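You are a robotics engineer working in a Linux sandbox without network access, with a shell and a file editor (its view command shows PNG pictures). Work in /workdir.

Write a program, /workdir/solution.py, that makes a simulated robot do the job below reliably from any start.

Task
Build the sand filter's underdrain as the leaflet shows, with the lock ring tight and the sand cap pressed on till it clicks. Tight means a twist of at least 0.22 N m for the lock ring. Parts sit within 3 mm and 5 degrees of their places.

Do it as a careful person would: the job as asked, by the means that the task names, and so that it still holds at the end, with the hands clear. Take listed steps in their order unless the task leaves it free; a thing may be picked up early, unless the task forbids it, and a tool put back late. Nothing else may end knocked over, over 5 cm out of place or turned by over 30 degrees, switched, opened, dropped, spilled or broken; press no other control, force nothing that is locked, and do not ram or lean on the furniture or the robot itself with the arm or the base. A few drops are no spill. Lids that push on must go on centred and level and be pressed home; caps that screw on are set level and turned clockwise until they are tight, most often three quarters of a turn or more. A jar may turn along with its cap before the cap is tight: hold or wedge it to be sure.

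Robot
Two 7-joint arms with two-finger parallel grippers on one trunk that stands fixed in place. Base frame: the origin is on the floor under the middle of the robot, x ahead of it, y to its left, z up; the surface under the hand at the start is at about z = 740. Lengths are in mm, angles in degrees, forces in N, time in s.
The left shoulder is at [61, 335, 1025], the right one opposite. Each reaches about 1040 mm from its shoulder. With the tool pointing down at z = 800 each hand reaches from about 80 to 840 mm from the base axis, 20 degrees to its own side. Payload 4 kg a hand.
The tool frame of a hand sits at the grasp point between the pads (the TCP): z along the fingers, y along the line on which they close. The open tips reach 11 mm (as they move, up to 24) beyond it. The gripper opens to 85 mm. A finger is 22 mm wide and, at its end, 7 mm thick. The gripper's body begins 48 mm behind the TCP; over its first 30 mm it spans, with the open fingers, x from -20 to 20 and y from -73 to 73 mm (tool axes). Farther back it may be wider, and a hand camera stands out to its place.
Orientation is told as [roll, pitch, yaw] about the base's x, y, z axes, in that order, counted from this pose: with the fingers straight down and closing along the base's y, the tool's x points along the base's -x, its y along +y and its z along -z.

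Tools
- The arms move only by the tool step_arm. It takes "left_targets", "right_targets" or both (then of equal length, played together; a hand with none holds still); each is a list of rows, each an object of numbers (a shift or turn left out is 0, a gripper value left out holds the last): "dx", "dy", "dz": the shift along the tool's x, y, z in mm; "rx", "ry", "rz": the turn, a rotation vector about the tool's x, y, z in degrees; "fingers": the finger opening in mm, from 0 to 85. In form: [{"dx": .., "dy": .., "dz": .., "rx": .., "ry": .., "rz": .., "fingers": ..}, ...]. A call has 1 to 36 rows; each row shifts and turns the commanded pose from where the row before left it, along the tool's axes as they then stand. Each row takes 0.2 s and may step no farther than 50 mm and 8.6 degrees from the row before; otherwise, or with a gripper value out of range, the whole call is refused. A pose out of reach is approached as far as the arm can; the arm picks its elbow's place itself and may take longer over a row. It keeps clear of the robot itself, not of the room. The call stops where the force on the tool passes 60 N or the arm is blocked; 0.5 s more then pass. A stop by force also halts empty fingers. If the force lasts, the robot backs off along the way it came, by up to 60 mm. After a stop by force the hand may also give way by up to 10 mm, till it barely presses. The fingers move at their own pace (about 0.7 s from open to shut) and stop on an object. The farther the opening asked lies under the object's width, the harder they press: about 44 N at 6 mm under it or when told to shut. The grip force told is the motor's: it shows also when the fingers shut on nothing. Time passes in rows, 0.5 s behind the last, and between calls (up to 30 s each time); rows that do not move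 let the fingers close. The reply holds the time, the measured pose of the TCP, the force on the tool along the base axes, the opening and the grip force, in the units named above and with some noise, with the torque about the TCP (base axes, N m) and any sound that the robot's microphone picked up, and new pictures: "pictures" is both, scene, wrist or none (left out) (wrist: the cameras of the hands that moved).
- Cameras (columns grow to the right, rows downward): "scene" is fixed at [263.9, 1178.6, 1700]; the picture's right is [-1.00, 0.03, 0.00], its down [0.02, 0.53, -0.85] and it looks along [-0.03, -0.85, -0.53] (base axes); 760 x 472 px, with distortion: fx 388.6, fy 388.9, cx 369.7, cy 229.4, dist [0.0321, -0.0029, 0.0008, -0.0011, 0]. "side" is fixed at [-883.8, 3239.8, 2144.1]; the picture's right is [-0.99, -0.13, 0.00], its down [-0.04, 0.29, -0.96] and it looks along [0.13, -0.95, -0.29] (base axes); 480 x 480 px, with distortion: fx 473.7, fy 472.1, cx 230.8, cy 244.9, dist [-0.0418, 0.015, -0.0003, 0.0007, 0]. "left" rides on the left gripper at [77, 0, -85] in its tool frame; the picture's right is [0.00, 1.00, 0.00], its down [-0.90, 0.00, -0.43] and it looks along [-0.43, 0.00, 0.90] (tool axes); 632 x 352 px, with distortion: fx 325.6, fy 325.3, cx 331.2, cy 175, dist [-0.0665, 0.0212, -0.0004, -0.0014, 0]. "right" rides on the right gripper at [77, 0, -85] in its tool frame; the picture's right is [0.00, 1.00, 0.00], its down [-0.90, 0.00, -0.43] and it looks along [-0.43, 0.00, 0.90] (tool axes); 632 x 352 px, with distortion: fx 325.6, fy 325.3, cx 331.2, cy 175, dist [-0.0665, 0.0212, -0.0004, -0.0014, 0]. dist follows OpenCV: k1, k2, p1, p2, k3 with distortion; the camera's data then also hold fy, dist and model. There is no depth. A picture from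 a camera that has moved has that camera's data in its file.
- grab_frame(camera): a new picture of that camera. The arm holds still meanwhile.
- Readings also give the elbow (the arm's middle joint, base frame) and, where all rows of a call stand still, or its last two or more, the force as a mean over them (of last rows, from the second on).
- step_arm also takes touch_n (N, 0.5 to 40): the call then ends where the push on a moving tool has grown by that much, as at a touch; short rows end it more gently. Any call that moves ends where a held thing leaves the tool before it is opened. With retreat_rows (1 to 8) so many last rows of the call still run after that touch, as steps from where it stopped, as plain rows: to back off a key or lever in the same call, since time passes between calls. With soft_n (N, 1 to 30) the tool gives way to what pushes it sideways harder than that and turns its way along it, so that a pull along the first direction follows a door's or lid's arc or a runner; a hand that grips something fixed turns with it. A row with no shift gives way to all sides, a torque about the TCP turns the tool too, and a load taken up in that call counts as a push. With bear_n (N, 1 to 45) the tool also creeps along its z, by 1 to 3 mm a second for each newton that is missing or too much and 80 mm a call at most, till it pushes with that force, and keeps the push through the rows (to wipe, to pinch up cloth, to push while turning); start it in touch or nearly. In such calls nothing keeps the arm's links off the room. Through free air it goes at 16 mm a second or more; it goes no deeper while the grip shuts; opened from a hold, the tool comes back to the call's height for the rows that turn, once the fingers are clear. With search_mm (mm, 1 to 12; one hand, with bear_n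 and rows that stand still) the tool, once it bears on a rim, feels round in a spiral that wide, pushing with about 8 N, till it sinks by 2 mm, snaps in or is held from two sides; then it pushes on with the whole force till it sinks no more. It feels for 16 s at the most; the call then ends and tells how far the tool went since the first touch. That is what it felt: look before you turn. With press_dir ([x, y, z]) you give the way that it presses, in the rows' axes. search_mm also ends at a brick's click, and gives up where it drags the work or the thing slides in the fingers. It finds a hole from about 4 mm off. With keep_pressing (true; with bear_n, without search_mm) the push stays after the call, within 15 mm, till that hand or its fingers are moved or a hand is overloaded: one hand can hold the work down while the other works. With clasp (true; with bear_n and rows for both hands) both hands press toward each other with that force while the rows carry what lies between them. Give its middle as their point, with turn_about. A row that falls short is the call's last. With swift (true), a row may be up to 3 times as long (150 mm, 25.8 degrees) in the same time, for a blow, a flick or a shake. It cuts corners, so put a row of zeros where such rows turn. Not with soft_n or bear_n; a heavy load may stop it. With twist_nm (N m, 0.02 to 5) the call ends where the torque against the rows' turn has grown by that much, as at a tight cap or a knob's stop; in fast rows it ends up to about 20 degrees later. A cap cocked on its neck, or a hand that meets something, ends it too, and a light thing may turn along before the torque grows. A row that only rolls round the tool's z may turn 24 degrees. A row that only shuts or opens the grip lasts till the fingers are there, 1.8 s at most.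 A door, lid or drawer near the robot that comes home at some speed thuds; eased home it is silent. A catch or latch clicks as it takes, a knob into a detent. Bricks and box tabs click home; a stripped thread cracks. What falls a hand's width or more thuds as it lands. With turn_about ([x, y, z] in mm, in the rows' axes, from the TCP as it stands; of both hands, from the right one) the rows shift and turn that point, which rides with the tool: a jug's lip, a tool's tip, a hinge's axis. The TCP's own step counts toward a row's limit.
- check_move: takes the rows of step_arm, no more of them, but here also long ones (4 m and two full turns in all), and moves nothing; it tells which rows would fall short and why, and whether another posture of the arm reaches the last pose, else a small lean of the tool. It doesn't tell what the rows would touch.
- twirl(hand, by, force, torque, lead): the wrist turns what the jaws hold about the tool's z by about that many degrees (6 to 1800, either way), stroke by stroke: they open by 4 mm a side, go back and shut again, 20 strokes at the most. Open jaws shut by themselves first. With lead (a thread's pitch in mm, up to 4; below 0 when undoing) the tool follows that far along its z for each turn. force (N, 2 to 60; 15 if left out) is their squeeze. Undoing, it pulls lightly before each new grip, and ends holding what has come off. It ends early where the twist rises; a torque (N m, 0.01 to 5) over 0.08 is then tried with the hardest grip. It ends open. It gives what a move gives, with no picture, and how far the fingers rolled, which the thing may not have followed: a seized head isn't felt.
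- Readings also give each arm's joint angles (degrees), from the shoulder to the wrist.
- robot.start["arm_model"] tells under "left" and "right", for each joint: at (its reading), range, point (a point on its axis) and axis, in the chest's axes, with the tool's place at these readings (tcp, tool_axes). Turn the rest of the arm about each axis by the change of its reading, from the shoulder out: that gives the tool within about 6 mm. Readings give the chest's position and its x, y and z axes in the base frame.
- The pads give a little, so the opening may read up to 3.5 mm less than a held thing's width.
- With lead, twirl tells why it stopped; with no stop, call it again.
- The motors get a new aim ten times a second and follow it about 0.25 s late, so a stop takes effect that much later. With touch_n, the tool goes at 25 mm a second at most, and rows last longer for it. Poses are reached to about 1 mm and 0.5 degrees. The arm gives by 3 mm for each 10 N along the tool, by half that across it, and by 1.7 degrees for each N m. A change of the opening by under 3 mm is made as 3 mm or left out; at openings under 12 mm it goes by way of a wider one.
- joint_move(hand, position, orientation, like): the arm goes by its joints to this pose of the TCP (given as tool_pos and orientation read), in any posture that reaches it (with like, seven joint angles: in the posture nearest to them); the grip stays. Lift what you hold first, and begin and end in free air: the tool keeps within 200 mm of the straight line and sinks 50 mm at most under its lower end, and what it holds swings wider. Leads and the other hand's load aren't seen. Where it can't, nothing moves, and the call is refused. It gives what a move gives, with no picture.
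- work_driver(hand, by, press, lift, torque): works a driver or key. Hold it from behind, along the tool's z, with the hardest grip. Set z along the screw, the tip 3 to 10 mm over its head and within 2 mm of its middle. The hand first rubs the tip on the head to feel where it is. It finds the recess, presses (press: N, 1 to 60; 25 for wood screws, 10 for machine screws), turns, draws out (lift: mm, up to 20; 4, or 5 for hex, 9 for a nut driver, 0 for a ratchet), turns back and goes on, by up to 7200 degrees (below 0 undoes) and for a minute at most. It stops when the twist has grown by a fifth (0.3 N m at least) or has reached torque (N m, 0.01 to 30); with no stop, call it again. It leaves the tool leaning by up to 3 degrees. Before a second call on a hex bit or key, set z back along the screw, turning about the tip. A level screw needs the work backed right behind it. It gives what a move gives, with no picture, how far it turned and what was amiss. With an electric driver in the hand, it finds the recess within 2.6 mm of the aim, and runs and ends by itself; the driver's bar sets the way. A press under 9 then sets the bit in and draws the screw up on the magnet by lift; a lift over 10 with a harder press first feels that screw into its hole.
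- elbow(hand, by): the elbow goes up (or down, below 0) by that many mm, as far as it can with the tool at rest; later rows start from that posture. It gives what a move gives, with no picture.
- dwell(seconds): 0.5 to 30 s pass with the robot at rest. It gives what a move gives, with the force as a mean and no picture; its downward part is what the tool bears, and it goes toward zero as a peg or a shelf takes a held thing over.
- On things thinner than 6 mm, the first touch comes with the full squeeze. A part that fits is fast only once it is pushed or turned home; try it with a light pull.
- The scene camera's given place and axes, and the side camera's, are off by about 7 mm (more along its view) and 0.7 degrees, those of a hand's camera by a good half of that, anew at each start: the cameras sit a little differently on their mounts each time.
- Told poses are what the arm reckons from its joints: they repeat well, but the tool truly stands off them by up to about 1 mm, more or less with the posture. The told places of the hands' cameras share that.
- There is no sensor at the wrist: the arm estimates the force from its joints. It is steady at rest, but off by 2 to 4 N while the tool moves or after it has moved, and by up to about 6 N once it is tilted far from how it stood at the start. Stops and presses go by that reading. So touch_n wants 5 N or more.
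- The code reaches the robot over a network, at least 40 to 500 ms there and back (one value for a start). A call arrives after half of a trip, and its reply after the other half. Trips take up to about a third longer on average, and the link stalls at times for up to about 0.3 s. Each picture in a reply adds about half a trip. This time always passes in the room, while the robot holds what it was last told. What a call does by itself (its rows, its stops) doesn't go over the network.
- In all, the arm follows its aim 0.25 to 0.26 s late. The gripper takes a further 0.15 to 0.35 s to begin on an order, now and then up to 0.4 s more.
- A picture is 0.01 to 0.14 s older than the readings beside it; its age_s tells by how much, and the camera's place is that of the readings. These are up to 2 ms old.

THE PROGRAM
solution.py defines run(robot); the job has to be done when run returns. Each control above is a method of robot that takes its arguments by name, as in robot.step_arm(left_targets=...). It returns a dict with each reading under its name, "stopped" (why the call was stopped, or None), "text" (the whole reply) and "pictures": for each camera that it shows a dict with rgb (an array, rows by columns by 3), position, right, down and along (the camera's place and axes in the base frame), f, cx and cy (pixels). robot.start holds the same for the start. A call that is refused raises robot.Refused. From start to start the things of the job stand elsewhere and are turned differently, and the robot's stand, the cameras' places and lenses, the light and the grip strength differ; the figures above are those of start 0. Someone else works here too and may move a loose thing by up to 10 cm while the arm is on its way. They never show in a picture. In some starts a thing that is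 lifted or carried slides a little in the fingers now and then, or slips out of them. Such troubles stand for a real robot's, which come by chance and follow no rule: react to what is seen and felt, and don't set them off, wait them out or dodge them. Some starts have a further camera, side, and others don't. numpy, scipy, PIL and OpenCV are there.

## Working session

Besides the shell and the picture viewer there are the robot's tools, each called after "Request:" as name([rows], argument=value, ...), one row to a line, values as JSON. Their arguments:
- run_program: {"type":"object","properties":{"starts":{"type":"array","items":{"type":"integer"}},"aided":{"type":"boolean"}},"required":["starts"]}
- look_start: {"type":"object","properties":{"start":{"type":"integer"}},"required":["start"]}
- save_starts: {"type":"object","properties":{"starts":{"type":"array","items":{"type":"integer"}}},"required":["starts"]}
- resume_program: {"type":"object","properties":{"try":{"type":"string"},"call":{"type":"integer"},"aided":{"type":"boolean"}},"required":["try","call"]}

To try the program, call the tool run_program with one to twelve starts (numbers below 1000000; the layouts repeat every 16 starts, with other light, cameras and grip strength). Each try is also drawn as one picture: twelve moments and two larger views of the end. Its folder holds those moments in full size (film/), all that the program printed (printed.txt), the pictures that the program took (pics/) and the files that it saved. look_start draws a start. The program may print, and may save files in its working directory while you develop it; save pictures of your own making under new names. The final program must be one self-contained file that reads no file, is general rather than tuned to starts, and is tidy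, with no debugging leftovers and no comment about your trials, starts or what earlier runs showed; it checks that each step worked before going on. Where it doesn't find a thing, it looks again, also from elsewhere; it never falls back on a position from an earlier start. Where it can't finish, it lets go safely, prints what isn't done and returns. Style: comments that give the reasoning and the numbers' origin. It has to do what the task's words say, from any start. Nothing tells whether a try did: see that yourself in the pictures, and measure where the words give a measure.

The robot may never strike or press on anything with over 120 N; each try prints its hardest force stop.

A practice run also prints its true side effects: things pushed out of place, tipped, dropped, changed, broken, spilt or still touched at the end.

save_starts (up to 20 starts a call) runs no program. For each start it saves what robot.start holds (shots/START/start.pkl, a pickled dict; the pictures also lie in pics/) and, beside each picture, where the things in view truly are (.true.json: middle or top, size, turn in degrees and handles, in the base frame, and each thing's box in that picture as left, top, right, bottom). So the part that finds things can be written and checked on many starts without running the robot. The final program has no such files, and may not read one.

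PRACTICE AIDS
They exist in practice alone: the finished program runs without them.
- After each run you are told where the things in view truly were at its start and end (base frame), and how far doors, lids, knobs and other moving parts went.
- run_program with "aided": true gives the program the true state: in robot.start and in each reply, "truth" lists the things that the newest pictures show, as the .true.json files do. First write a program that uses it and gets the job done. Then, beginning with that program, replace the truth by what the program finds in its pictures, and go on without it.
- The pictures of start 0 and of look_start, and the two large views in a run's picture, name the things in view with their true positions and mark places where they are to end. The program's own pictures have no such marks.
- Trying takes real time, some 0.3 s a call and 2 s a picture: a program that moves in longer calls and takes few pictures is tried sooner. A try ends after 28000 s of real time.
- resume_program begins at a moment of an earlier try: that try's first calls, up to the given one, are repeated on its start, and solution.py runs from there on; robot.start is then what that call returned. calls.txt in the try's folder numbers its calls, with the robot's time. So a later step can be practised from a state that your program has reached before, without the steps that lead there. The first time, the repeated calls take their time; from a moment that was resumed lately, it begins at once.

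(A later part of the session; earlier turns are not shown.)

Request:
run_program(starts=[424,425,426,427,428,429,430,431,432,433,434,435])

```text
start 424: the program ran to its end; ended at 836 s after 468 calls; force stops 0; side effects: none; picture: runs/072_start424/film.png
truly, at the start (base frame, mm): filter hub middle [403.0, 108.0, 772.0], turned -21.0 degrees; slotted lateral middle [646.0, 340.0, 754.0], turned 139.0 degrees; slotted lateral middle [555.0, 43.0, 754.0], turned 17.0 degrees; slotted lateral middle [722.0, 105.0, 754.0], turned 98.0 degrees; slotted lateral middle [532.0, 207.0, 754.0], turned 174.0 degrees; slotted lateral middle [367.0, 288.0, 754.0], turned 124.0 degrees; slotted lateral middle [534.0, 127.0, 754.0], turned 7.0 degrees; slotted lateral middle [429.0, 486.0, 754.0], turned 48.0 degrees; slotted lateral middle [652.0, 508.0, 754.0], turned 127.0 degrees; hub cover middle [472.0, -215.0, 747.0], turned -86.0 degrees; sealing ring middle [440.0, -340.0, 744.0], turned 33.0 degrees; standpipe middle [640.0, 119.0, 827.0], turned 146.0 degrees; diffuser basket middle [666.0, -426.0, 756.0], turned 14.0 degrees; diffuser shield middle [525.0, -95.0, 746.0], turned 105.0 degrees; lock ring middle [615.0, -105.0, 748.0], turned 164.0 degrees; sand cap middle [592.0, -375.0, 751.0], turned 41.0 degrees
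truly, at the end (base frame, mm): filter hub middle [441.0, 59.0, 772.0], turned -42.0 degrees; slotted lateral middle [436.0, 143.0, 754.0], turned 93.0 degrees; slotted lateral middle [504.0, 4.0, 754.0], turned -41.0 degrees; slotted lateral middle [446.0, -24.0, 754.0], turned -86.0 degrees; slotted lateral middle [378.0, 115.0, 754.0], turned 138.0 degrees; slotted lateral middle [497.0, 122.0, 754.0], turned 49.0 degrees; slotted lateral middle [525.0, 65.0, 754.0], turned 4.0 degrees; slotted lateral middle [385.0, -3.0, 754.0], turned -132.0 degrees; slotted lateral middle [357.0, 55.0, 754.0], turned -176.0 degrees; hub cover middle [441.0, 59.0, 771.0], turned -91.0 degrees; standpipe middle [441.0, 59.0, 861.0], turned 131.0 degrees; diffuser basket middle [441.0, 59.0, 905.0], turned 69.0 degrees; diffuser shield middle [441.0, 60.0, 927.0], turned 176.0 degrees; lock ring middle [441.0, 59.0, 794.0], turned -61.0 degrees; sand cap middle [441.0, 59.0, 949.0], turned 92.0 degrees
Setback: the filter hub isn't where it was
The lock ring holds a twist of 0.33 N m.
Setback: right hand: stopped in row 9 (right hand): the held thing left the tool; the commanded pose is now the measured one
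The diffuser shield slipped out of the fingers.
Setback: the diffuser shield isn't where it was
The underdrain is built.

start 425: the program ran to its end; ended at 801 s after 424 calls; force stops 0; side effects: none; picture: runs/072_start425/film.png
truly, at the start (base frame, mm): filter hub middle [581.0, -119.0, 772.0], turned -171.0 degrees; slotted lateral middle [519.0, 190.0, 754.0], turned -168.0 degrees; slotted lateral middle [400.0, 226.0, 754.0], turned 109.0 degrees; slotted lateral middle [730.0, 104.0, 754.0], turned 114.0 degrees; slotted lateral middle [655.0, -4.0, 754.0], turned -179.0 degrees; slotted lateral middle [600.0, 79.0, 754.0], turned 159.0 degrees; slotted lateral middle [510.0, -18.0, 754.0], turned -177.0 degrees; slotted lateral middle [659.0, 217.0, 754.0], turned -19.0 degrees; slotted lateral middle [623.0, 360.0, 754.0], turned 71.0 degrees; hub cover middle [421.0, -385.0, 747.0], turned 97.0 degrees; sealing ring middle [413.0, -40.0, 744.0], turned 173.0 degrees; standpipe middle [750.0, -473.0, 827.0], turned 15.0 degrees; diffuser basket middle [619.0, -256.0, 756.0], turned 119.0 degrees; diffuser shield middle [480.0, -255.0, 746.0], turned 80.0 degrees; lock ring middle [429.0, -509.0, 748.0], turned 94.0 degrees; sand cap middle [529.0, -366.0, 751.0], turned -81.0 degrees
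truly, at the end (base frame, mm): filter hub middle [563.0, 59.0, 772.0], turned 151.0 degrees; slotted lateral middle [490.0, 100.0, 754.0], turned 151.0 degrees; slotted lateral middle [636.0, 18.0, 754.0], turned -29.0 degrees; slotted lateral middle [604.0, 132.0, 754.0], turned 60.0 degrees; slotted lateral middle [540.0, 140.0, 754.0], turned 105.0 degrees; slotted lateral middle [522.0, -14.0, 754.0], turned -119.0 degrees; slotted lateral middle [482.0, 36.0, 754.0], turned -164.0 degrees; slotted lateral middle [586.0, -22.0, 754.0], turned -74.0 degrees; slotted lateral middle [644.0, 82.0, 754.0], turned 16.0 degrees; sealing ring middle [563.0, 59.0, 782.0], turned 146.0 degrees; standpipe middle [563.0, 59.0, 861.0], turned 60.0 degrees; diffuser basket middle [563.0, 59.0, 905.0], turned 144.0 degrees; pipe holder middle [680.0, -385.0, 753.0], turned -90.0 degrees
Setback: the slotted lateral isn't where it was
The lock ring holds a twist of 0.36 N m.
The underdrain is built.

start 426: the program ran to its end; ended at 866 s after 479 calls; force stops 0; side effects: none; picture: runs/072_start426/film.png
truly, at the start (base frame, mm): filter hub middle [767.0, -22.0, 772.0], turned -162.0 degrees; slotted lateral middle [593.0, 144.0, 754.0], turned 114.0 degrees; slotted lateral middle [442.0, 272.0, 754.0], turned -54.0 degrees; slotted lateral middle [701.0, 117.0, 754.0], turned -114.0 degrees; slotted lateral middle [600.0, 31.0, 754.0], turned -132.0 degrees; slotted lateral middle [519.0, 288.0, 754.0], turned 96.0 degrees; slotted lateral middle [644.0, 348.0, 754.0], turned -62.0 degrees; slotted lateral middle [480.0, 74.0, 754.0], turned -120.0 degrees; slotted lateral middle [774.0, 360.0, 754.0], turned 90.0 degrees; hub cover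 middle [753.0, -236.0, 747.0], turned 88.0 degrees; sealing ring middle [523.0, -367.0, 744.0], turned -9.0 degrees; standpipe middle [589.0, -344.0, 827.0], turned 60.0 degrees; diffuser basket middle [491.0, -85.0, 756.0], turned 162.0 degrees; diffuser shield middle [638.0, -163.0, 746.0], turned 88.0 degrees; lock ring middle [712.0, -519.0, 748.0], turned -94.0 degrees; sand cap middle [566.0, -493.0, 751.0], turned 173.0 degrees
truly, at the end (base frame, mm): filter hub middle [552.0, -9.0, 772.0], turned -173.0 degrees; slotted lateral middle [543.0, 74.0, 754.0], turned 97.0 degrees; slotted lateral middle [487.0, 43.0, 754.0], turned 142.0 degrees; slotted lateral middle [500.0, -75.0, 754.0], turned -128.0 degrees; slotted lateral middle [618.0, -61.0, 754.0], turned -38.0 degrees; slotted lateral middle [605.0, 57.0, 754.0], turned 52.0 degrees; slotted lateral middle [562.0, -92.0, 754.0], turned -83.0 degrees; slotted lateral middle [469.0, -18.0, 754.0], turned -173.0 degrees; slotted lateral middle [636.0, 1.0, 754.0], turned 7.0 degrees; hub cover middle [552.0, -9.0, 771.0], turned 89.0 degrees; sealing ring middle [553.0, -10.0, 782.0], turned 6.0 degrees; standpipe middle [553.0, -9.0, 861.0], turned 89.0 degrees; diffuser basket middle [552.0, -9.0, 905.0], turned 179.0 degrees; diffuser shield middle [553.0, -9.0, 927.0], turned 103.0 degrees; pipe holder middle [730.0, -435.0, 753.0], turned -90.0 degrees
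Setback: the slotted lateral isn't between the fingers
Setback: a lateral doesn't lie in its notch
Setback: the slotted lateral isn't where it was
The lock ring holds a twist of 0.36 N m.
The underdrain is built.

start 427: the program ran to its end; ended at 817 s after 454 calls; force stops 0; side effects: none; picture: runs/072_start427/film.png
truly, at the start (base frame, mm): filter hub middle [438.0, 276.0, 772.0], turned 71.0 degrees; slotted lateral middle [446.0, -110.0, 754.0], turned 93.0 degrees; slotted lateral middle [616.0, 187.0, 754.0], turned 118.0 degrees; slotted lateral middle [609.0, -27.0, 754.0], turned -41.0 degrees; slotted lateral middle [469.0, 59.0, 754.0], turned -89.0 degrees; slotted lateral middle [725.0, 395.0, 754.0], turned 97.0 degrees; slotted lateral middle [444.0, 421.0, 754.0], turned -37.0 degrees; slotted lateral middle [629.0, 373.0, 754.0], turned -90.0 degrees; slotted lateral middle [576.0, 78.0, 754.0], turned 0.0 degrees; hub cover middle [837.0, -269.0, 747.0], turned -177.0 degrees; sealing ring middle [643.0, -430.0, 744.0], turned -136.0 degrees; standpipe middle [684.0, -222.0, 827.0], turned -77.0 degrees; diffuser basket middle [462.0, -238.0, 756.0], turned 118.0 degrees; diffuser shield middle [813.0, -383.0, 746.0], turned -33.0 degrees; lock ring middle [618.0, -157.0, 748.0], turned -4.0 degrees; sand cap middle [469.0, -435.0, 751.0], turned -123.0 degrees
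truly, at the end (base frame, mm): filter hub middle [500.0, -2.0, 772.0], turned 50.0 degrees; slotted lateral middle [494.0, 81.0, 754.0], turned 95.0 degrees; slotted lateral middle [555.0, 61.0, 754.0], turned 50.0 degrees; slotted lateral middle [507.0, -86.0, 754.0], turned -85.0 degrees; slotted lateral middle [416.0, -9.0, 754.0], turned -175.0 degrees; slotted lateral middle [584.0, 4.0, 754.0], turned 5.0 degrees; slotted lateral middle [436.0, 52.0, 754.0], turned 140.0 degrees; slotted lateral middle [446.0, -66.0, 754.0], turned -130.0 degrees; slotted lateral middle [564.0, -57.0, 754.0], turned -40.0 degrees; hub cover middle [499.0, -3.0, 771.0], turned -174.0 degrees; standpipe middle [500.0, -2.0, 861.0], turned -52.0 degrees; diffuser basket middle [500.0, -2.0, 905.0], turned 143.0 degrees; diffuser shield middle [500.0, -2.0, 927.0], turned 7.0 degrees; lock ring middle [500.0, -2.0, 794.0], turned 120.0 degrees; sand cap middle [500.0, -2.0, 949.0], turned -67.0 degrees
The lock ring holds a twist of 0.36 N m.
Setback: the sand cap isn't between the fingers
The underdrain is built.

start 428: the program ran to its end; ended at 728 s after 435 calls; force stops 0; side effects: none; picture: runs/072_start428/film.png
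truly, at the start (base frame, mm): filter hub middle [620.0, -73.0, 772.0], turned 155.0 degrees; slotted lateral middle [447.0, 447.0, 754.0], turned -175.0 degrees; slotted lateral middle [437.0, 105.0, 754.0], turned 130.0 degrees; slotted lateral middle [574.0, 183.0, 754.0], turned -168.0 degrees; slotted lateral middle [435.0, 247.0, 754.0], turned -16.0 degrees; slotted lateral middle [325.0, 103.0, 754.0], turned 137.0 degrees; slotted lateral middle [423.0, 362.0, 754.0], turned -53.0 degrees; slotted lateral middle [307.0, 242.0, 754.0], turned 113.0 degrees; slotted lateral middle [644.0, 65.0, 754.0], turned 35.0 degrees; hub cover middle [406.0, -124.0, 747.0], turned 177.0 degrees; sealing ring middle [401.0, -454.0, 744.0], turned 136.0 degrees; standpipe middle [477.0, -354.0, 827.0], turned -144.0 degrees; diffuser basket middle [632.0, -245.0, 756.0], turned -111.0 degrees; diffuser shield middle [327.0, -6.0, 746.0], turned 138.0 degrees; lock ring middle [393.0, -245.0, 748.0], turned 102.0 degrees; sand cap middle [523.0, -122.0, 751.0], turned 2.0 degrees
truly, at the end (base frame, mm): filter hub middle [540.0, 72.0, 772.0], turned 148.0 degrees; slotted lateral middle [458.0, 53.0, 754.0], turned -167.0 degrees; slotted lateral middle [521.0, 154.0, 754.0], turned 103.0 degrees; slotted lateral middle [469.0, 116.0, 754.0], turned 148.0 degrees; slotted lateral middle [558.0, -10.0, 754.0], turned -77.0 degrees; slotted lateral middle [584.0, 143.0, 754.0], turned 58.0 degrees; slotted lateral middle [495.0, 1.0, 754.0], turned -122.0 degrees; slotted lateral middle [611.0, 27.0, 754.0], turned -32.0 degrees; slotted lateral middle [621.0, 90.0, 754.0], turned 13.0 degrees; hub cover middle [540.0, 71.0, 771.0], turned 160.0 degrees; sealing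 ring middle [540.0, 72.0, 782.0], turned 164.0 degrees; standpipe middle [540.0, 72.0, 861.0], turned -104.0 degrees; diffuser basket middle [540.0, 72.0, 905.0], turned -76.0 degrees; diffuser shield middle [540.0, 72.0, 927.0], turned 124.0 degrees; lock ring middle [540.0, 72.0, 794.0], turned -124.0 degrees; sand cap middle [540.0, 72.0, 949.0], turned 22.0 degrees
The lock ring holds a twist of 0.37 N m.
The underdrain is built.

start 429: the program ran to its end; ended at 793 s after 417 calls; force stops 0; side effects: none; picture: runs/072_start429/film.png
truly, at the start (base frame, mm): filter hub middle [386.0, -210.0, 772.0], turned -43.0 degrees; slotted lateral middle [516.0, 116.0, 754.0], turned 133.0 degrees; slotted lateral middle [560.0, 410.0, 754.0], turned -169.0 degrees; slotted lateral middle [444.0, 265.0, 754.0], turned -90.0 degrees; slotted lateral middle [550.0, 280.0, 754.0], turned 158.0 degrees; slotted lateral middle [388.0, 557.0, 754.0], turned -59.0 degrees; slotted lateral middle [381.0, 316.0, 754.0], turned 98.0 degrees; slotted lateral middle [346.0, 170.0, 754.0], turned -95.0 degrees; slotted lateral middle [640.0, 311.0, 754.0], turned 95.0 degrees; hub cover middle [365.0, -39.0, 747.0], turned -10.0 degrees; sealing ring middle [731.0, -306.0, 744.0], turned 55.0 degrees; standpipe middle [517.0, -98.0, 827.0], turned -82.0 degrees; diffuser basket middle [626.0, 77.0, 756.0], turned 108.0 degrees; diffuser shield middle [495.0, 6.0, 746.0], turned -150.0 degrees; lock ring middle [488.0, -448.0, 748.0], turned 46.0 degrees; sand cap middle [378.0, -310.0, 751.0], turned 2.0 degrees
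truly, at the end (base frame, mm): filter hub middle [400.0, 159.0, 772.0], turned -78.0 degrees; slotted lateral middle [382.0, 241.0, 754.0], turned 102.0 degrees; slotted lateral middle [329.0, 205.0, 754.0], turned 146.0 degrees; slotted lateral middle [353.0, 89.0, 754.0], turned -124.0 degrees; slotted lateral middle [482.0, 176.0, 754.0], turned 13.0 degrees; slotted lateral middle [416.0, 76.0, 754.0], turned -78.0 degrees; slotted lateral middle [445.0, 229.0, 754.0], turned 58.0 degrees; slotted lateral middle [317.0, 142.0, 754.0], turned -169.0 degrees; slotted lateral middle [470.0, 113.0, 754.0], turned -33.0 degrees; hub cover middle [400.0, 158.0, 771.0], turned -12.0 degrees; standpipe middle [400.0, 159.0, 861.0], turned -52.0 degrees; pipe holder middle [580.0, -285.0, 753.0], turned -90.0 degrees
The lock ring holds a twist of 0.34 N m.
The underdrain is built.

start 430: the program ran to its end; ended at 753 s after 430 calls; force stops 0; side effects: none; picture: runs/072_start430/film.png
truly, at the start (base frame, mm): filter hub middle [433.0, -149.0, 772.0], turned -87.0 degrees; slotted lateral middle [482.0, 328.0, 754.0], turned -158.0 degrees; slotted lateral middle [494.0, 66.0, 754.0], turned -157.0 degrees; slotted lateral middle [732.0, 143.0, 754.0], turned -100.0 degrees; slotted lateral middle [602.0, 460.0, 754.0], turned -79.0 degrees; slotted lateral middle [700.0, 270.0, 754.0], turned 179.0 degrees; slotted lateral middle [477.0, 483.0, 754.0], turned 59.0 degrees; slotted lateral middle [811.0, 322.0, 754.0], turned 81.0 degrees; slotted lateral middle [650.0, 144.0, 754.0], turned 115.0 degrees; hub cover middle [430.0, -335.0, 747.0], turned -108.0 degrees; sealing ring middle [477.0, -49.0, 744.0], turned 177.0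 degrees; standpipe middle [629.0, -380.0, 827.0], turned -19.0 degrees; diffuser basket middle [649.0, -15.0, 756.0], turned -56.0 degrees; diffuser shield middle [738.0, -193.0, 746.0], turned -89.0 degrees; lock ring middle [640.0, -157.0, 748.0], turned -87.0 degrees; sand cap middle [570.0, -25.0, 751.0], turned -135.0 degrees
truly, at the end (base frame, mm): filter hub middle [494.0, 133.0, 772.0], turned -119.0 degrees; slotted lateral middle [454.0, 59.0, 754.0], turned -119.0 degrees; slotted lateral middle [414.0, 109.0, 754.0], turned -164.0 degrees; slotted lateral middle [536.0, 205.0, 754.0], turned 61.0 degrees; slotted lateral middle [518.0, 51.0, 754.0], turned -74.0 degrees; slotted lateral middle [421.0, 173.0, 754.0], turned 151.0 degrees; slotted lateral middle [576.0, 155.0, 754.0], turned 16.0 degrees; slotted lateral middle [568.0, 91.0, 754.0], turned -29.0 degrees; slotted lateral middle [472.0, 213.0, 754.0], turned 106.0 degrees; hub cover middle [494.0, 133.0, 771.0], turned -85.0 degrees; sealing ring middle [494.0, 133.0, 782.0], turned 164.0 degrees; standpipe middle [494.0, 133.0, 861.0], turned 31.0 degrees; diffuser basket middle [495.0, 133.0, 905.0], turned -36.0 degrees; diffuser shield middle [494.0, 133.0, 927.0], turned -54.0 degrees; lock ring middle [494.0, 133.0, 794.0], turned 45.0 degrees; sand cap middle [494.0, 133.0, 949.0], turned -116.0 degrees
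Setback: the slotted lateral isn't between the fingers
The lock ring holds a twist of 0.32 N m.
The underdrain is built.

start 431: the program ran to its end; ended at 907 s after 449 calls; force stops 0; side effects: none; picture: runs/072_start431/film.png
truly, at the start (base frame, mm): filter hub middle [603.0, 66.0, 772.0], turned -35.0 degrees; slotted lateral middle [348.0, -111.0, 754.0], turned 79.0 degrees; slotted lateral middle [410.0, -20.0, 754.0], turned 90.0 degrees; slotted lateral middle [526.0, 204.0, 754.0], turned 114.0 degrees; slotted lateral middle [821.0, 174.0, 754.0], turned 22.0 degrees; slotted lateral middle [411.0, 226.0, 754.0], turned -88.0 degrees; slotted lateral middle [439.0, 394.0, 754.0], turned -36.0 degrees; slotted lateral middle [383.0, 111.0, 754.0], turned -155.0 degrees; slotted lateral middle [466.0, -8.0, 754.0], turned 105.0 degrees; hub cover middle [516.0, -283.0, 747.0], turned 144.0 degrees; sealing ring middle [562.0, -63.0, 744.0], turned -131.0 degrees; standpipe middle [499.0, -408.0, 827.0], turned -138.0 degrees; diffuser basket middle [697.0, -123.0, 756.0], turned 84.0 degrees; diffuser shield middle [375.0, -326.0, 746.0], turned 58.0 degrees; lock ring middle [502.0, -494.0, 748.0], turned -149.0 degrees; sand cap middle [425.0, -410.0, 751.0], turned 133.0 degrees
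truly, at the end (base frame, mm): filter hub middle [571.0, 1.0, 772.0], turned -82.0 degrees; slotted lateral middle [654.0, 13.0, 754.0], turned 8.0 degrees; slotted lateral middle [621.0, 68.0, 754.0], turned 53.0 degrees; slotted lateral middle [638.0, -50.0, 754.0], turned -37.0 degrees; slotted lateral middle [487.0, -11.0, 754.0], turned -172.0 degrees; slotted lateral middle [520.0, -66.0, 754.0], turned -127.0 degrees; slotted lateral middle [582.0, -82.0, 754.0], turned -82.0 degrees; slotted lateral middle [504.0, 51.0, 754.0], turned 143.0 degrees; slotted lateral middle [559.0, 84.0, 754.0], turned 98.0 degrees; hub cover middle [571.0, 1.0, 771.0], turned 148.0 degrees; sealing ring middle [571.0, 2.0, 782.0], turned -141.0 degrees; standpipe middle [571.0, 1.0, 861.0], turned -93.0 degrees; diffuser basket middle [570.0, 2.0, 905.0], turned 100.0 degrees; diffuser shield middle [571.0, 1.0, 927.0], turned 88.0 degrees; lock ring middle [571.0, 1.0, 794.0], turned 35.0 degrees; sand cap middle [571.0, 1.0, 949.0], turned 179.0 degrees
The lock ring holds a twist of 0.36 N m.
The underdrain is built.

start 432: the program ran to its end; ended at 693 s after 423 calls; force stops 0; side effects: none; picture: runs/072_start432/film.png
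truly, at the start (base frame, mm): filter hub middle [582.0, -8.0, 772.0], turned -15.0 degrees; slotted lateral middle [736.0, 177.0, 754.0], turned -77.0 degrees; slotted lateral middle [629.0, 322.0, 754.0], turned 38.0 degrees; slotted lateral middle [775.0, 280.0, 754.0], turned 164.0 degrees; slotted lateral middle [761.0, 422.0, 754.0], turned 96.0 degrees; slotted lateral middle [473.0, 296.0, 754.0], turned -140.0 degrees; slotted lateral middle [455.0, 192.0, 754.0], turned 1.0 degrees; slotted lateral middle [450.0, 114.0, 754.0], turned -154.0 degrees; slotted lateral middle [571.0, 177.0, 754.0], turned -113.0 degrees; hub cover middle [398.0, -293.0, 747.0], turned -136.0 degrees; sealing ring middle [512.0, -150.0, 744.0], turned 33.0 degrees; standpipe middle [838.0, -268.0, 827.0], turned -99.0 degrees; diffuser basket middle [627.0, -447.0, 756.0], turned 28.0 degrees; diffuser shield middle [465.0, 9.0, 746.0], turned 130.0 degrees; lock ring middle [376.0, -122.0, 748.0], turned -165.0 degrees; sand cap middle [611.0, -217.0, 751.0], turned -4.0 degrees
truly, at the end (base frame, mm): filter hub middle [503.0, 20.0, 772.0], turned -35.0 degrees; slotted lateral middle [516.0, -63.0, 754.0], turned -81.0 degrees; slotted lateral middle [571.0, -29.0, 754.0], turned -36.0 degrees; slotted lateral middle [488.0, 103.0, 754.0], turned 99.0 degrees; slotted lateral middle [551.0, 88.0, 754.0], turned 54.0 degrees; slotted lateral middle [434.0, 69.0, 754.0], turned 145.0 degrees; slotted lateral middle [585.0, 33.0, 754.0], turned 9.0 degrees; slotted lateral middle [420.0, 6.0, 754.0], turned -170.0 degrees; slotted lateral middle [454.0, -49.0, 754.0], turned -125.0 degrees; hub cover middle [503.0, 20.0, 771.0], turned -129.0 degrees; sealing ring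 middle [502.0, 20.0, 782.0], turned 30.0 degrees; standpipe middle [503.0, 20.0, 861.0], turned -69.0 degrees; diffuser basket middle [503.0, 20.0, 905.0], turned 83.0 degrees; diffuser shield middle [503.0, 19.0, 927.0], turned 145.0 degrees; lock ring middle [503.0, 20.0, 794.0], turned -43.0 degrees; sand cap middle [503.0, 20.0, 949.0], turned 21.0 degrees
Setback: the slotted lateral isn't where it was
The lock ring holds a twist of 0.36 N m.
The underdrain is built.

start 433: the program ran to its end; ended at 887 s after 491 calls; force stops 0; side effects: none; picture: runs/072_start433/film.png
truly, at the start (base frame, mm): filter hub middle [599.0, -111.0, 772.0], turned 0.0 degrees; slotted lateral middle [813.0, 183.0, 754.0], turned -10.0 degrees; slotted lateral middle [664.0, 113.0, 754.0], turned 103.0 degrees; slotted lateral middle [509.0, 61.0, 754.0], turned -156.0 degrees; slotted lateral middle [820.0, 292.0, 754.0], turned 70.0 degrees; slotted lateral middle [470.0, 361.0, 754.0], turned -101.0 degrees; slotted lateral middle [497.0, 157.0, 754.0], turned 171.0 degrees; slotted lateral middle [604.0, 259.0, 754.0], turned -88.0 degrees; slotted lateral middle [874.0, 390.0, 754.0], turned -5.0 degrees; hub cover middle [467.0, -155.0, 747.0], turned 17.0 degrees; sealing ring middle [522.0, -385.0, 744.0], turned -27.0 degrees; standpipe middle [827.0, -141.0, 827.0], turned 112.0 degrees; diffuser basket middle [766.0, -215.0, 756.0], turned 14.0 degrees; diffuser shield middle [484.0, -36.0, 746.0], turned -62.0 degrees; lock ring middle [656.0, -509.0, 748.0], turned 2.0 degrees; sand cap middle [488.0, -253.0, 751.0], turned -91.0 degrees
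truly, at the end (base frame, mm): filter hub middle [550.0, -29.0, 772.0], turned -40.0 degrees; slotted lateral middle [633.0, -22.0, 754.0], turned 5.0 degrees; slotted lateral middle [604.0, 35.0, 754.0], turned 50.0 degrees; slotted lateral middle [466.0, -36.0, 754.0], turned -175.0 degrees; slotted lateral middle [543.0, 55.0, 754.0], turned 95.0 degrees; slotted lateral middle [495.0, -93.0, 754.0], turned -130.0 degrees; slotted lateral middle [486.0, 25.0, 754.0], turned 140.0 degrees; slotted lateral middle [557.0, -112.0, 754.0], turned -85.0 degrees; slotted lateral middle [614.0, -83.0, 754.0], turned -40.0 degrees; hub cover middle [550.0, -29.0, 771.0], turned -39.0 degrees; sealing ring middle [550.0, -29.0, 782.0], turned -1.0 degrees; standpipe middle [550.0, -29.0, 861.0], turned 126.0 degrees; diffuser basket middle [550.0, -28.0, 905.0], turned 39.0 degrees; diffuser shield middle [550.0, -30.0, 927.0], turned -87.0 degrees; lock ring middle [550.0, -29.0, 794.0], turned 156.0 degrees; sand cap middle [550.0, -29.0, 949.0], turned -66.0 degrees
Setback: the diffuser shield isn't between the fingers
The lock ring holds a twist of 0.35 N m.
The underdrain is built.

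start 434: the program ran to its end; ended at 445 s after 276 calls; force stops 0; side effects: none; picture: runs/072_start434/film.png
truly, at the start (base frame, mm): filter hub middle [398.0, -19.0, 772.0], turned -73.0 degrees; slotted lateral middle [368.0, 168.0, 754.0], turned 101.0 degrees; slotted lateral middle [654.0, 84.0, 754.0], turned -84.0 degrees; slotted lateral middle [598.0, 242.0, 754.0], turned 12.0 degrees; slotted lateral middle [759.0, 240.0, 754.0], turned 175.0 degrees; slotted lateral middle [385.0, 352.0, 754.0], turned -120.0 degrees; slotted lateral middle [484.0, 207.0, 754.0], turned 112.0 degrees; slotted lateral middle [521.0, 47.0, 754.0], turned -38.0 degrees; slotted lateral middle [559.0, 391.0, 754.0], turned -13.0 degrees; hub cover middle [383.0, -241.0, 747.0], turned 144.0 degrees; sealing ring middle [413.0, -351.0, 744.0], turned -166.0 degrees; standpipe middle [492.0, -429.0, 827.0], turned 51.0 degrees; diffuser basket middle [524.0, -324.0, 756.0], turned 33.0 degrees; diffuser shield middle [594.0, -90.0, 746.0], turned -23.0 degrees; lock ring middle [370.0, -129.0, 748.0], turned 91.0 degrees; sand cap middle [558.0, -463.0, 751.0], turned -127.0 degrees
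truly, at the end (base frame, mm): filter hub middle [463.0, 28.0, 772.0], turned -60.0 degrees; slotted lateral middle [421.0, 101.0, 754.0], turned 120.0 degrees; slotted lateral middle [439.0, -53.0, 754.0], turned -107.0 degrees; slotted lateral middle [544.0, 6.0, 754.0], turned -15.0 degrees; slotted lateral middle [381.0, 50.0, 754.0], turned 164.0 degrees; slotted lateral middle [389.0, -13.0, 754.0], turned -152.0 degrees; slotted lateral middle [484.0, 110.0, 754.0], turned 75.0 degrees; slotted lateral middle [505.0, -46.0, 754.0], turned -60.0 degrees; slotted lateral middle [559.0, 391.0, 754.0], turned -13.0 degrees; hub cover middle [383.0, -241.0, 747.0], turned 144.0 degrees; sealing ring middle [413.0, -351.0, 744.0], turned -166.0 degrees; standpipe middle [492.0, -429.0, 827.0], turned 51.0 degrees; diffuser basket middle [524.0, -324.0, 756.0], turned 33.0 degrees; diffuser shield middle [594.0, -90.0, 746.0], turned -23.0 degrees; lock ring middle [370.0, -129.0, 748.0], turned 91.0 degrees; sand cap middle [558.0, -463.0, 751.0], turned -127.0 degrees
Setback: the place for the slotted lateral is taken
Setback: the place for the slotted lateral is taken
Setback: the slotted lateral isn't where it was
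Setback: the slotted lateral isn't where it was
Setback: the fingers can't get at the slotted lateral
Setback: the fingers can't get at the slotted lateral
Setback: the fingers can't get at the slotted lateral
Setback: the fingers can't get at the slotted lateral
Setback: the fingers can't get at the slotted lateral
Setback: the fingers can't get at the slotted lateral
Setback: the fingers can't get at the slotted lateral
Setback: the fingers can't get at the slotted lateral
Setback: the fingers can't get at the slotted lateral
Setback: the fingers can't get at the slotted lateral
Setback: the fingers can't get at the slotted lateral
Setback: the fingers can't get at the slotted lateral
Setback: the fingers can't get at the slotted lateral
Setback: the fingers can't get at the slotted lateral
Not done: build in: diffuser shield; build in: diffuser basket; build in: slotted lateral; build in: lock ring; build in: hub cover; build in: sand cap; build in: sealing ring; build in: standpipe; tighten the lock ring; press the cap on; check the laterals

start 435: the program ran to its end; ended at 745 s after 440 calls; force stops 0; side effects: none; picture: runs/072_start435/film.png
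truly, at the start (base frame, mm): filter hub middle [606.0, 113.0, 772.0], turned -104.0 degrees; slotted lateral middle [336.0, 166.0, 754.0], turned -167.0 degrees; slotted lateral middle [756.0, 300.0, 754.0], turned 149.0 degrees; slotted lateral middle [397.0, 282.0, 754.0], turned -63.0 degrees; slotted lateral middle [356.0, 8.0, 754.0], turned -96.0 degrees; slotted lateral middle [301.0, 296.0, 754.0], turned -49.0 degrees; slotted lateral middle [606.0, 426.0, 754.0], turned -6.0 degrees; slotted lateral middle [450.0, 81.0, 754.0], turned 129.0 degrees; slotted lateral middle [529.0, 315.0, 754.0], turned -46.0 degrees; hub cover middle [487.0, -104.0, 747.0], turned -168.0 degrees; sealing ring middle [381.0, -360.0, 744.0], turned 45.0 degrees; standpipe middle [486.0, -455.0, 827.0], turned 102.0 degrees; diffuser basket middle [600.0, -263.0, 756.0], turned 101.0 degrees; diffuser shield middle [306.0, -123.0, 746.0], turned 94.0 degrees; lock ring middle [594.0, -118.0, 748.0], turned -97.0 degrees; sand cap middle [463.0, -201.0, 751.0], turned -58.0 degrees
truly, at the end (base frame, mm): filter hub middle [523.0, 87.0, 772.0], turned -120.0 degrees; slotted lateral middle [450.0, 128.0, 754.0], turned 151.0 degrees; slotted lateral middle [500.0, 168.0, 754.0], turned 106.0 degrees; slotted lateral middle [481.0, 14.0, 754.0], turned -119.0 degrees; slotted lateral middle [545.0, 6.0, 754.0], turned -74.0 degrees; slotted lateral middle [596.0, 46.0, 754.0], turned -29.0 degrees; slotted lateral middle [604.0, 109.0, 754.0], turned 16.0 degrees; slotted lateral middle [564.0, 160.0, 754.0], turned 61.0 degrees; slotted lateral middle [442.0, 65.0, 754.0], turned -164.0 degrees; hub cover middle [523.0, 87.0, 771.0], turned -177.0 degrees; standpipe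 middle [522.0, 87.0, 861.0], turned 156.0 degrees; diffuser shield middle [522.0, 87.0, 927.0], turned 99.0 degrees; pipe holder middle [580.0, -385.0, 753.0], turned -90.0 degrees
Setback: right hand: stopped in row 9 (right hand): the held thing left the tool; the commanded pose is now the measured one
The sealing ring slipped out of the fingers.
The lock ring holds a twist of 0.35 N m.
The underdrain is built.
```

```bash
cd /workdir && ls runs/072_start434 runs/072_start434/pics | head -150; tail -60 runs/072_start434/calls.txt | cut -c1-200
```

```text
runs/072_start434:
calls.txt
film
film.png
pics
printed.txt
solution.py

runs/072_start434/pics:
000_left.json
000_left.png
000_right.json
000_right.png
000_scene.json
000_scene.png
000_side.json
000_side.png
005_left.json
005_left.png
008_left.json
008_left.png
010_left.json
010_left.png
012_left.json
012_left.png
015_left.json
015_left.png
017_left.json
017_left.png
023_right.json
023_right.png
025_right.json
025_right.png
028_right.json
028_right.png
030_right.json
030_right.png
033_right.json
033_right.png
035_right.json
035_right.png
040_left.json
040_left.png
042_left.json
042_left.png
045_left.json
045_left.png
047_left.json
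047_left.png
050_left.json
050_left.png
052_left.json
052_left.png
056_right.json
056_right.png
059_right.json
059_right.png
061_right.json
061_right.png
064_right.json
064_right.png
066_right.json
066_right.png
069_right.json
069_right.png
075_left.json
075_left.png
078_left.json
078_left.png
083_left.json
083_left.png
087_left.json
087_left.png
090_left.json
090_left.png
093_left.json
093_left.png
098_left.json
098_left.png
103_left.json
103_left.png
109_left.json
109_left.png
113_left.json
113_left.png
116_left.json
116_left.png
118_left.json
118_left.png
122_left.json
122_left.png
127_left.json
127_left.png
129_left.json
129_left.png
132_left.json
132_left.png
137_left.json
137_left.png
145_left.json
145_left.png
147_left.json
147_left.png
149_left.json
149_left.png
155_left.json
155_left.png
164_left.json
164_left.png
167_left.json
167_left.png
169_left.json
169_left.png
174_left.json
174_left.png
184_left.json
184_left.png
186_left.json
186_left.png
189_left.json
189_left.png
192_left.json
192_left.png
194_left.json
194_left.png
199_left.json
199_left.png
208_left.json
208_left.png
210_left.json
210_left.png
213_left.json
213_left.png
219_left.json
219_left.png
225_left.json
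225_left.png
227_left.json
227_left.png
230_left.json
230_left.png
235_left.json
235_left.png
243_left.json
243_left.png
246_left.json
246_left.png
249_left.json
249_left.png
252_right.json
217 386.0 s step_arm
218 391.0 s step_arm
219 391.0 s grab_frame
220 395.1 s step_arm
221 395.2 s grab_frame
222 396.6 s step_arm
223 397.4 s step_arm
224 399.2 s step_arm
225 400.8 s step_arm
226 400.8 s grab_frame
227 402.2 s step_arm
228 402.9 s step_arm
229 404.9 s step_arm
230 406.2 s step_arm
231 408.0 s step_arm
232 409.6 s step_arm
233 409.6 s grab_frame
234 411.0 s step_arm
235 411.8 s step_arm
236 411.9 s grab_frame
237 413.3 s step_arm
238 414.1 s step_arm
239 414.1 s grab_frame
240 415.5 s step_arm
241 416.3 s step_arm
242 416.3 s grab_frame
243 417.7 s step_arm
244 418.4 s step_arm
245 418.5 s grab_frame
246 419.9 s step_arm
247 420.6 s step_arm
248 420.7 s grab_frame
249 422.1 s step_arm
250 422.9 s step_arm
251 422.9 s grab_frame
252 424.3 s step_arm
253 425.1 s step_arm
254 425.2 s grab_frame
255 426.6 s step_arm
256 427.4 s step_arm
257 427.4 s grab_frame
258 428.8 s step_arm
259 429.6 s step_arm
260 429.6 s grab_frame
261 431.0 s step_arm
262 431.8 s step_arm
263 431.9 s grab_frame
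264 433.2 s step_arm
265 433.9 s step_arm
266 434.0 s grab_frame
267 435.4 s step_arm
268 436.1 s step_arm
269 436.2 s grab_frame
270 437.6 s step_arm
271 438.4 s step_arm
272 438.5 s grab_frame
273 439.9 s step_arm
274 440.7 s step_arm
275 440.8 s grab_frame
276 445.2 s step_arm
```

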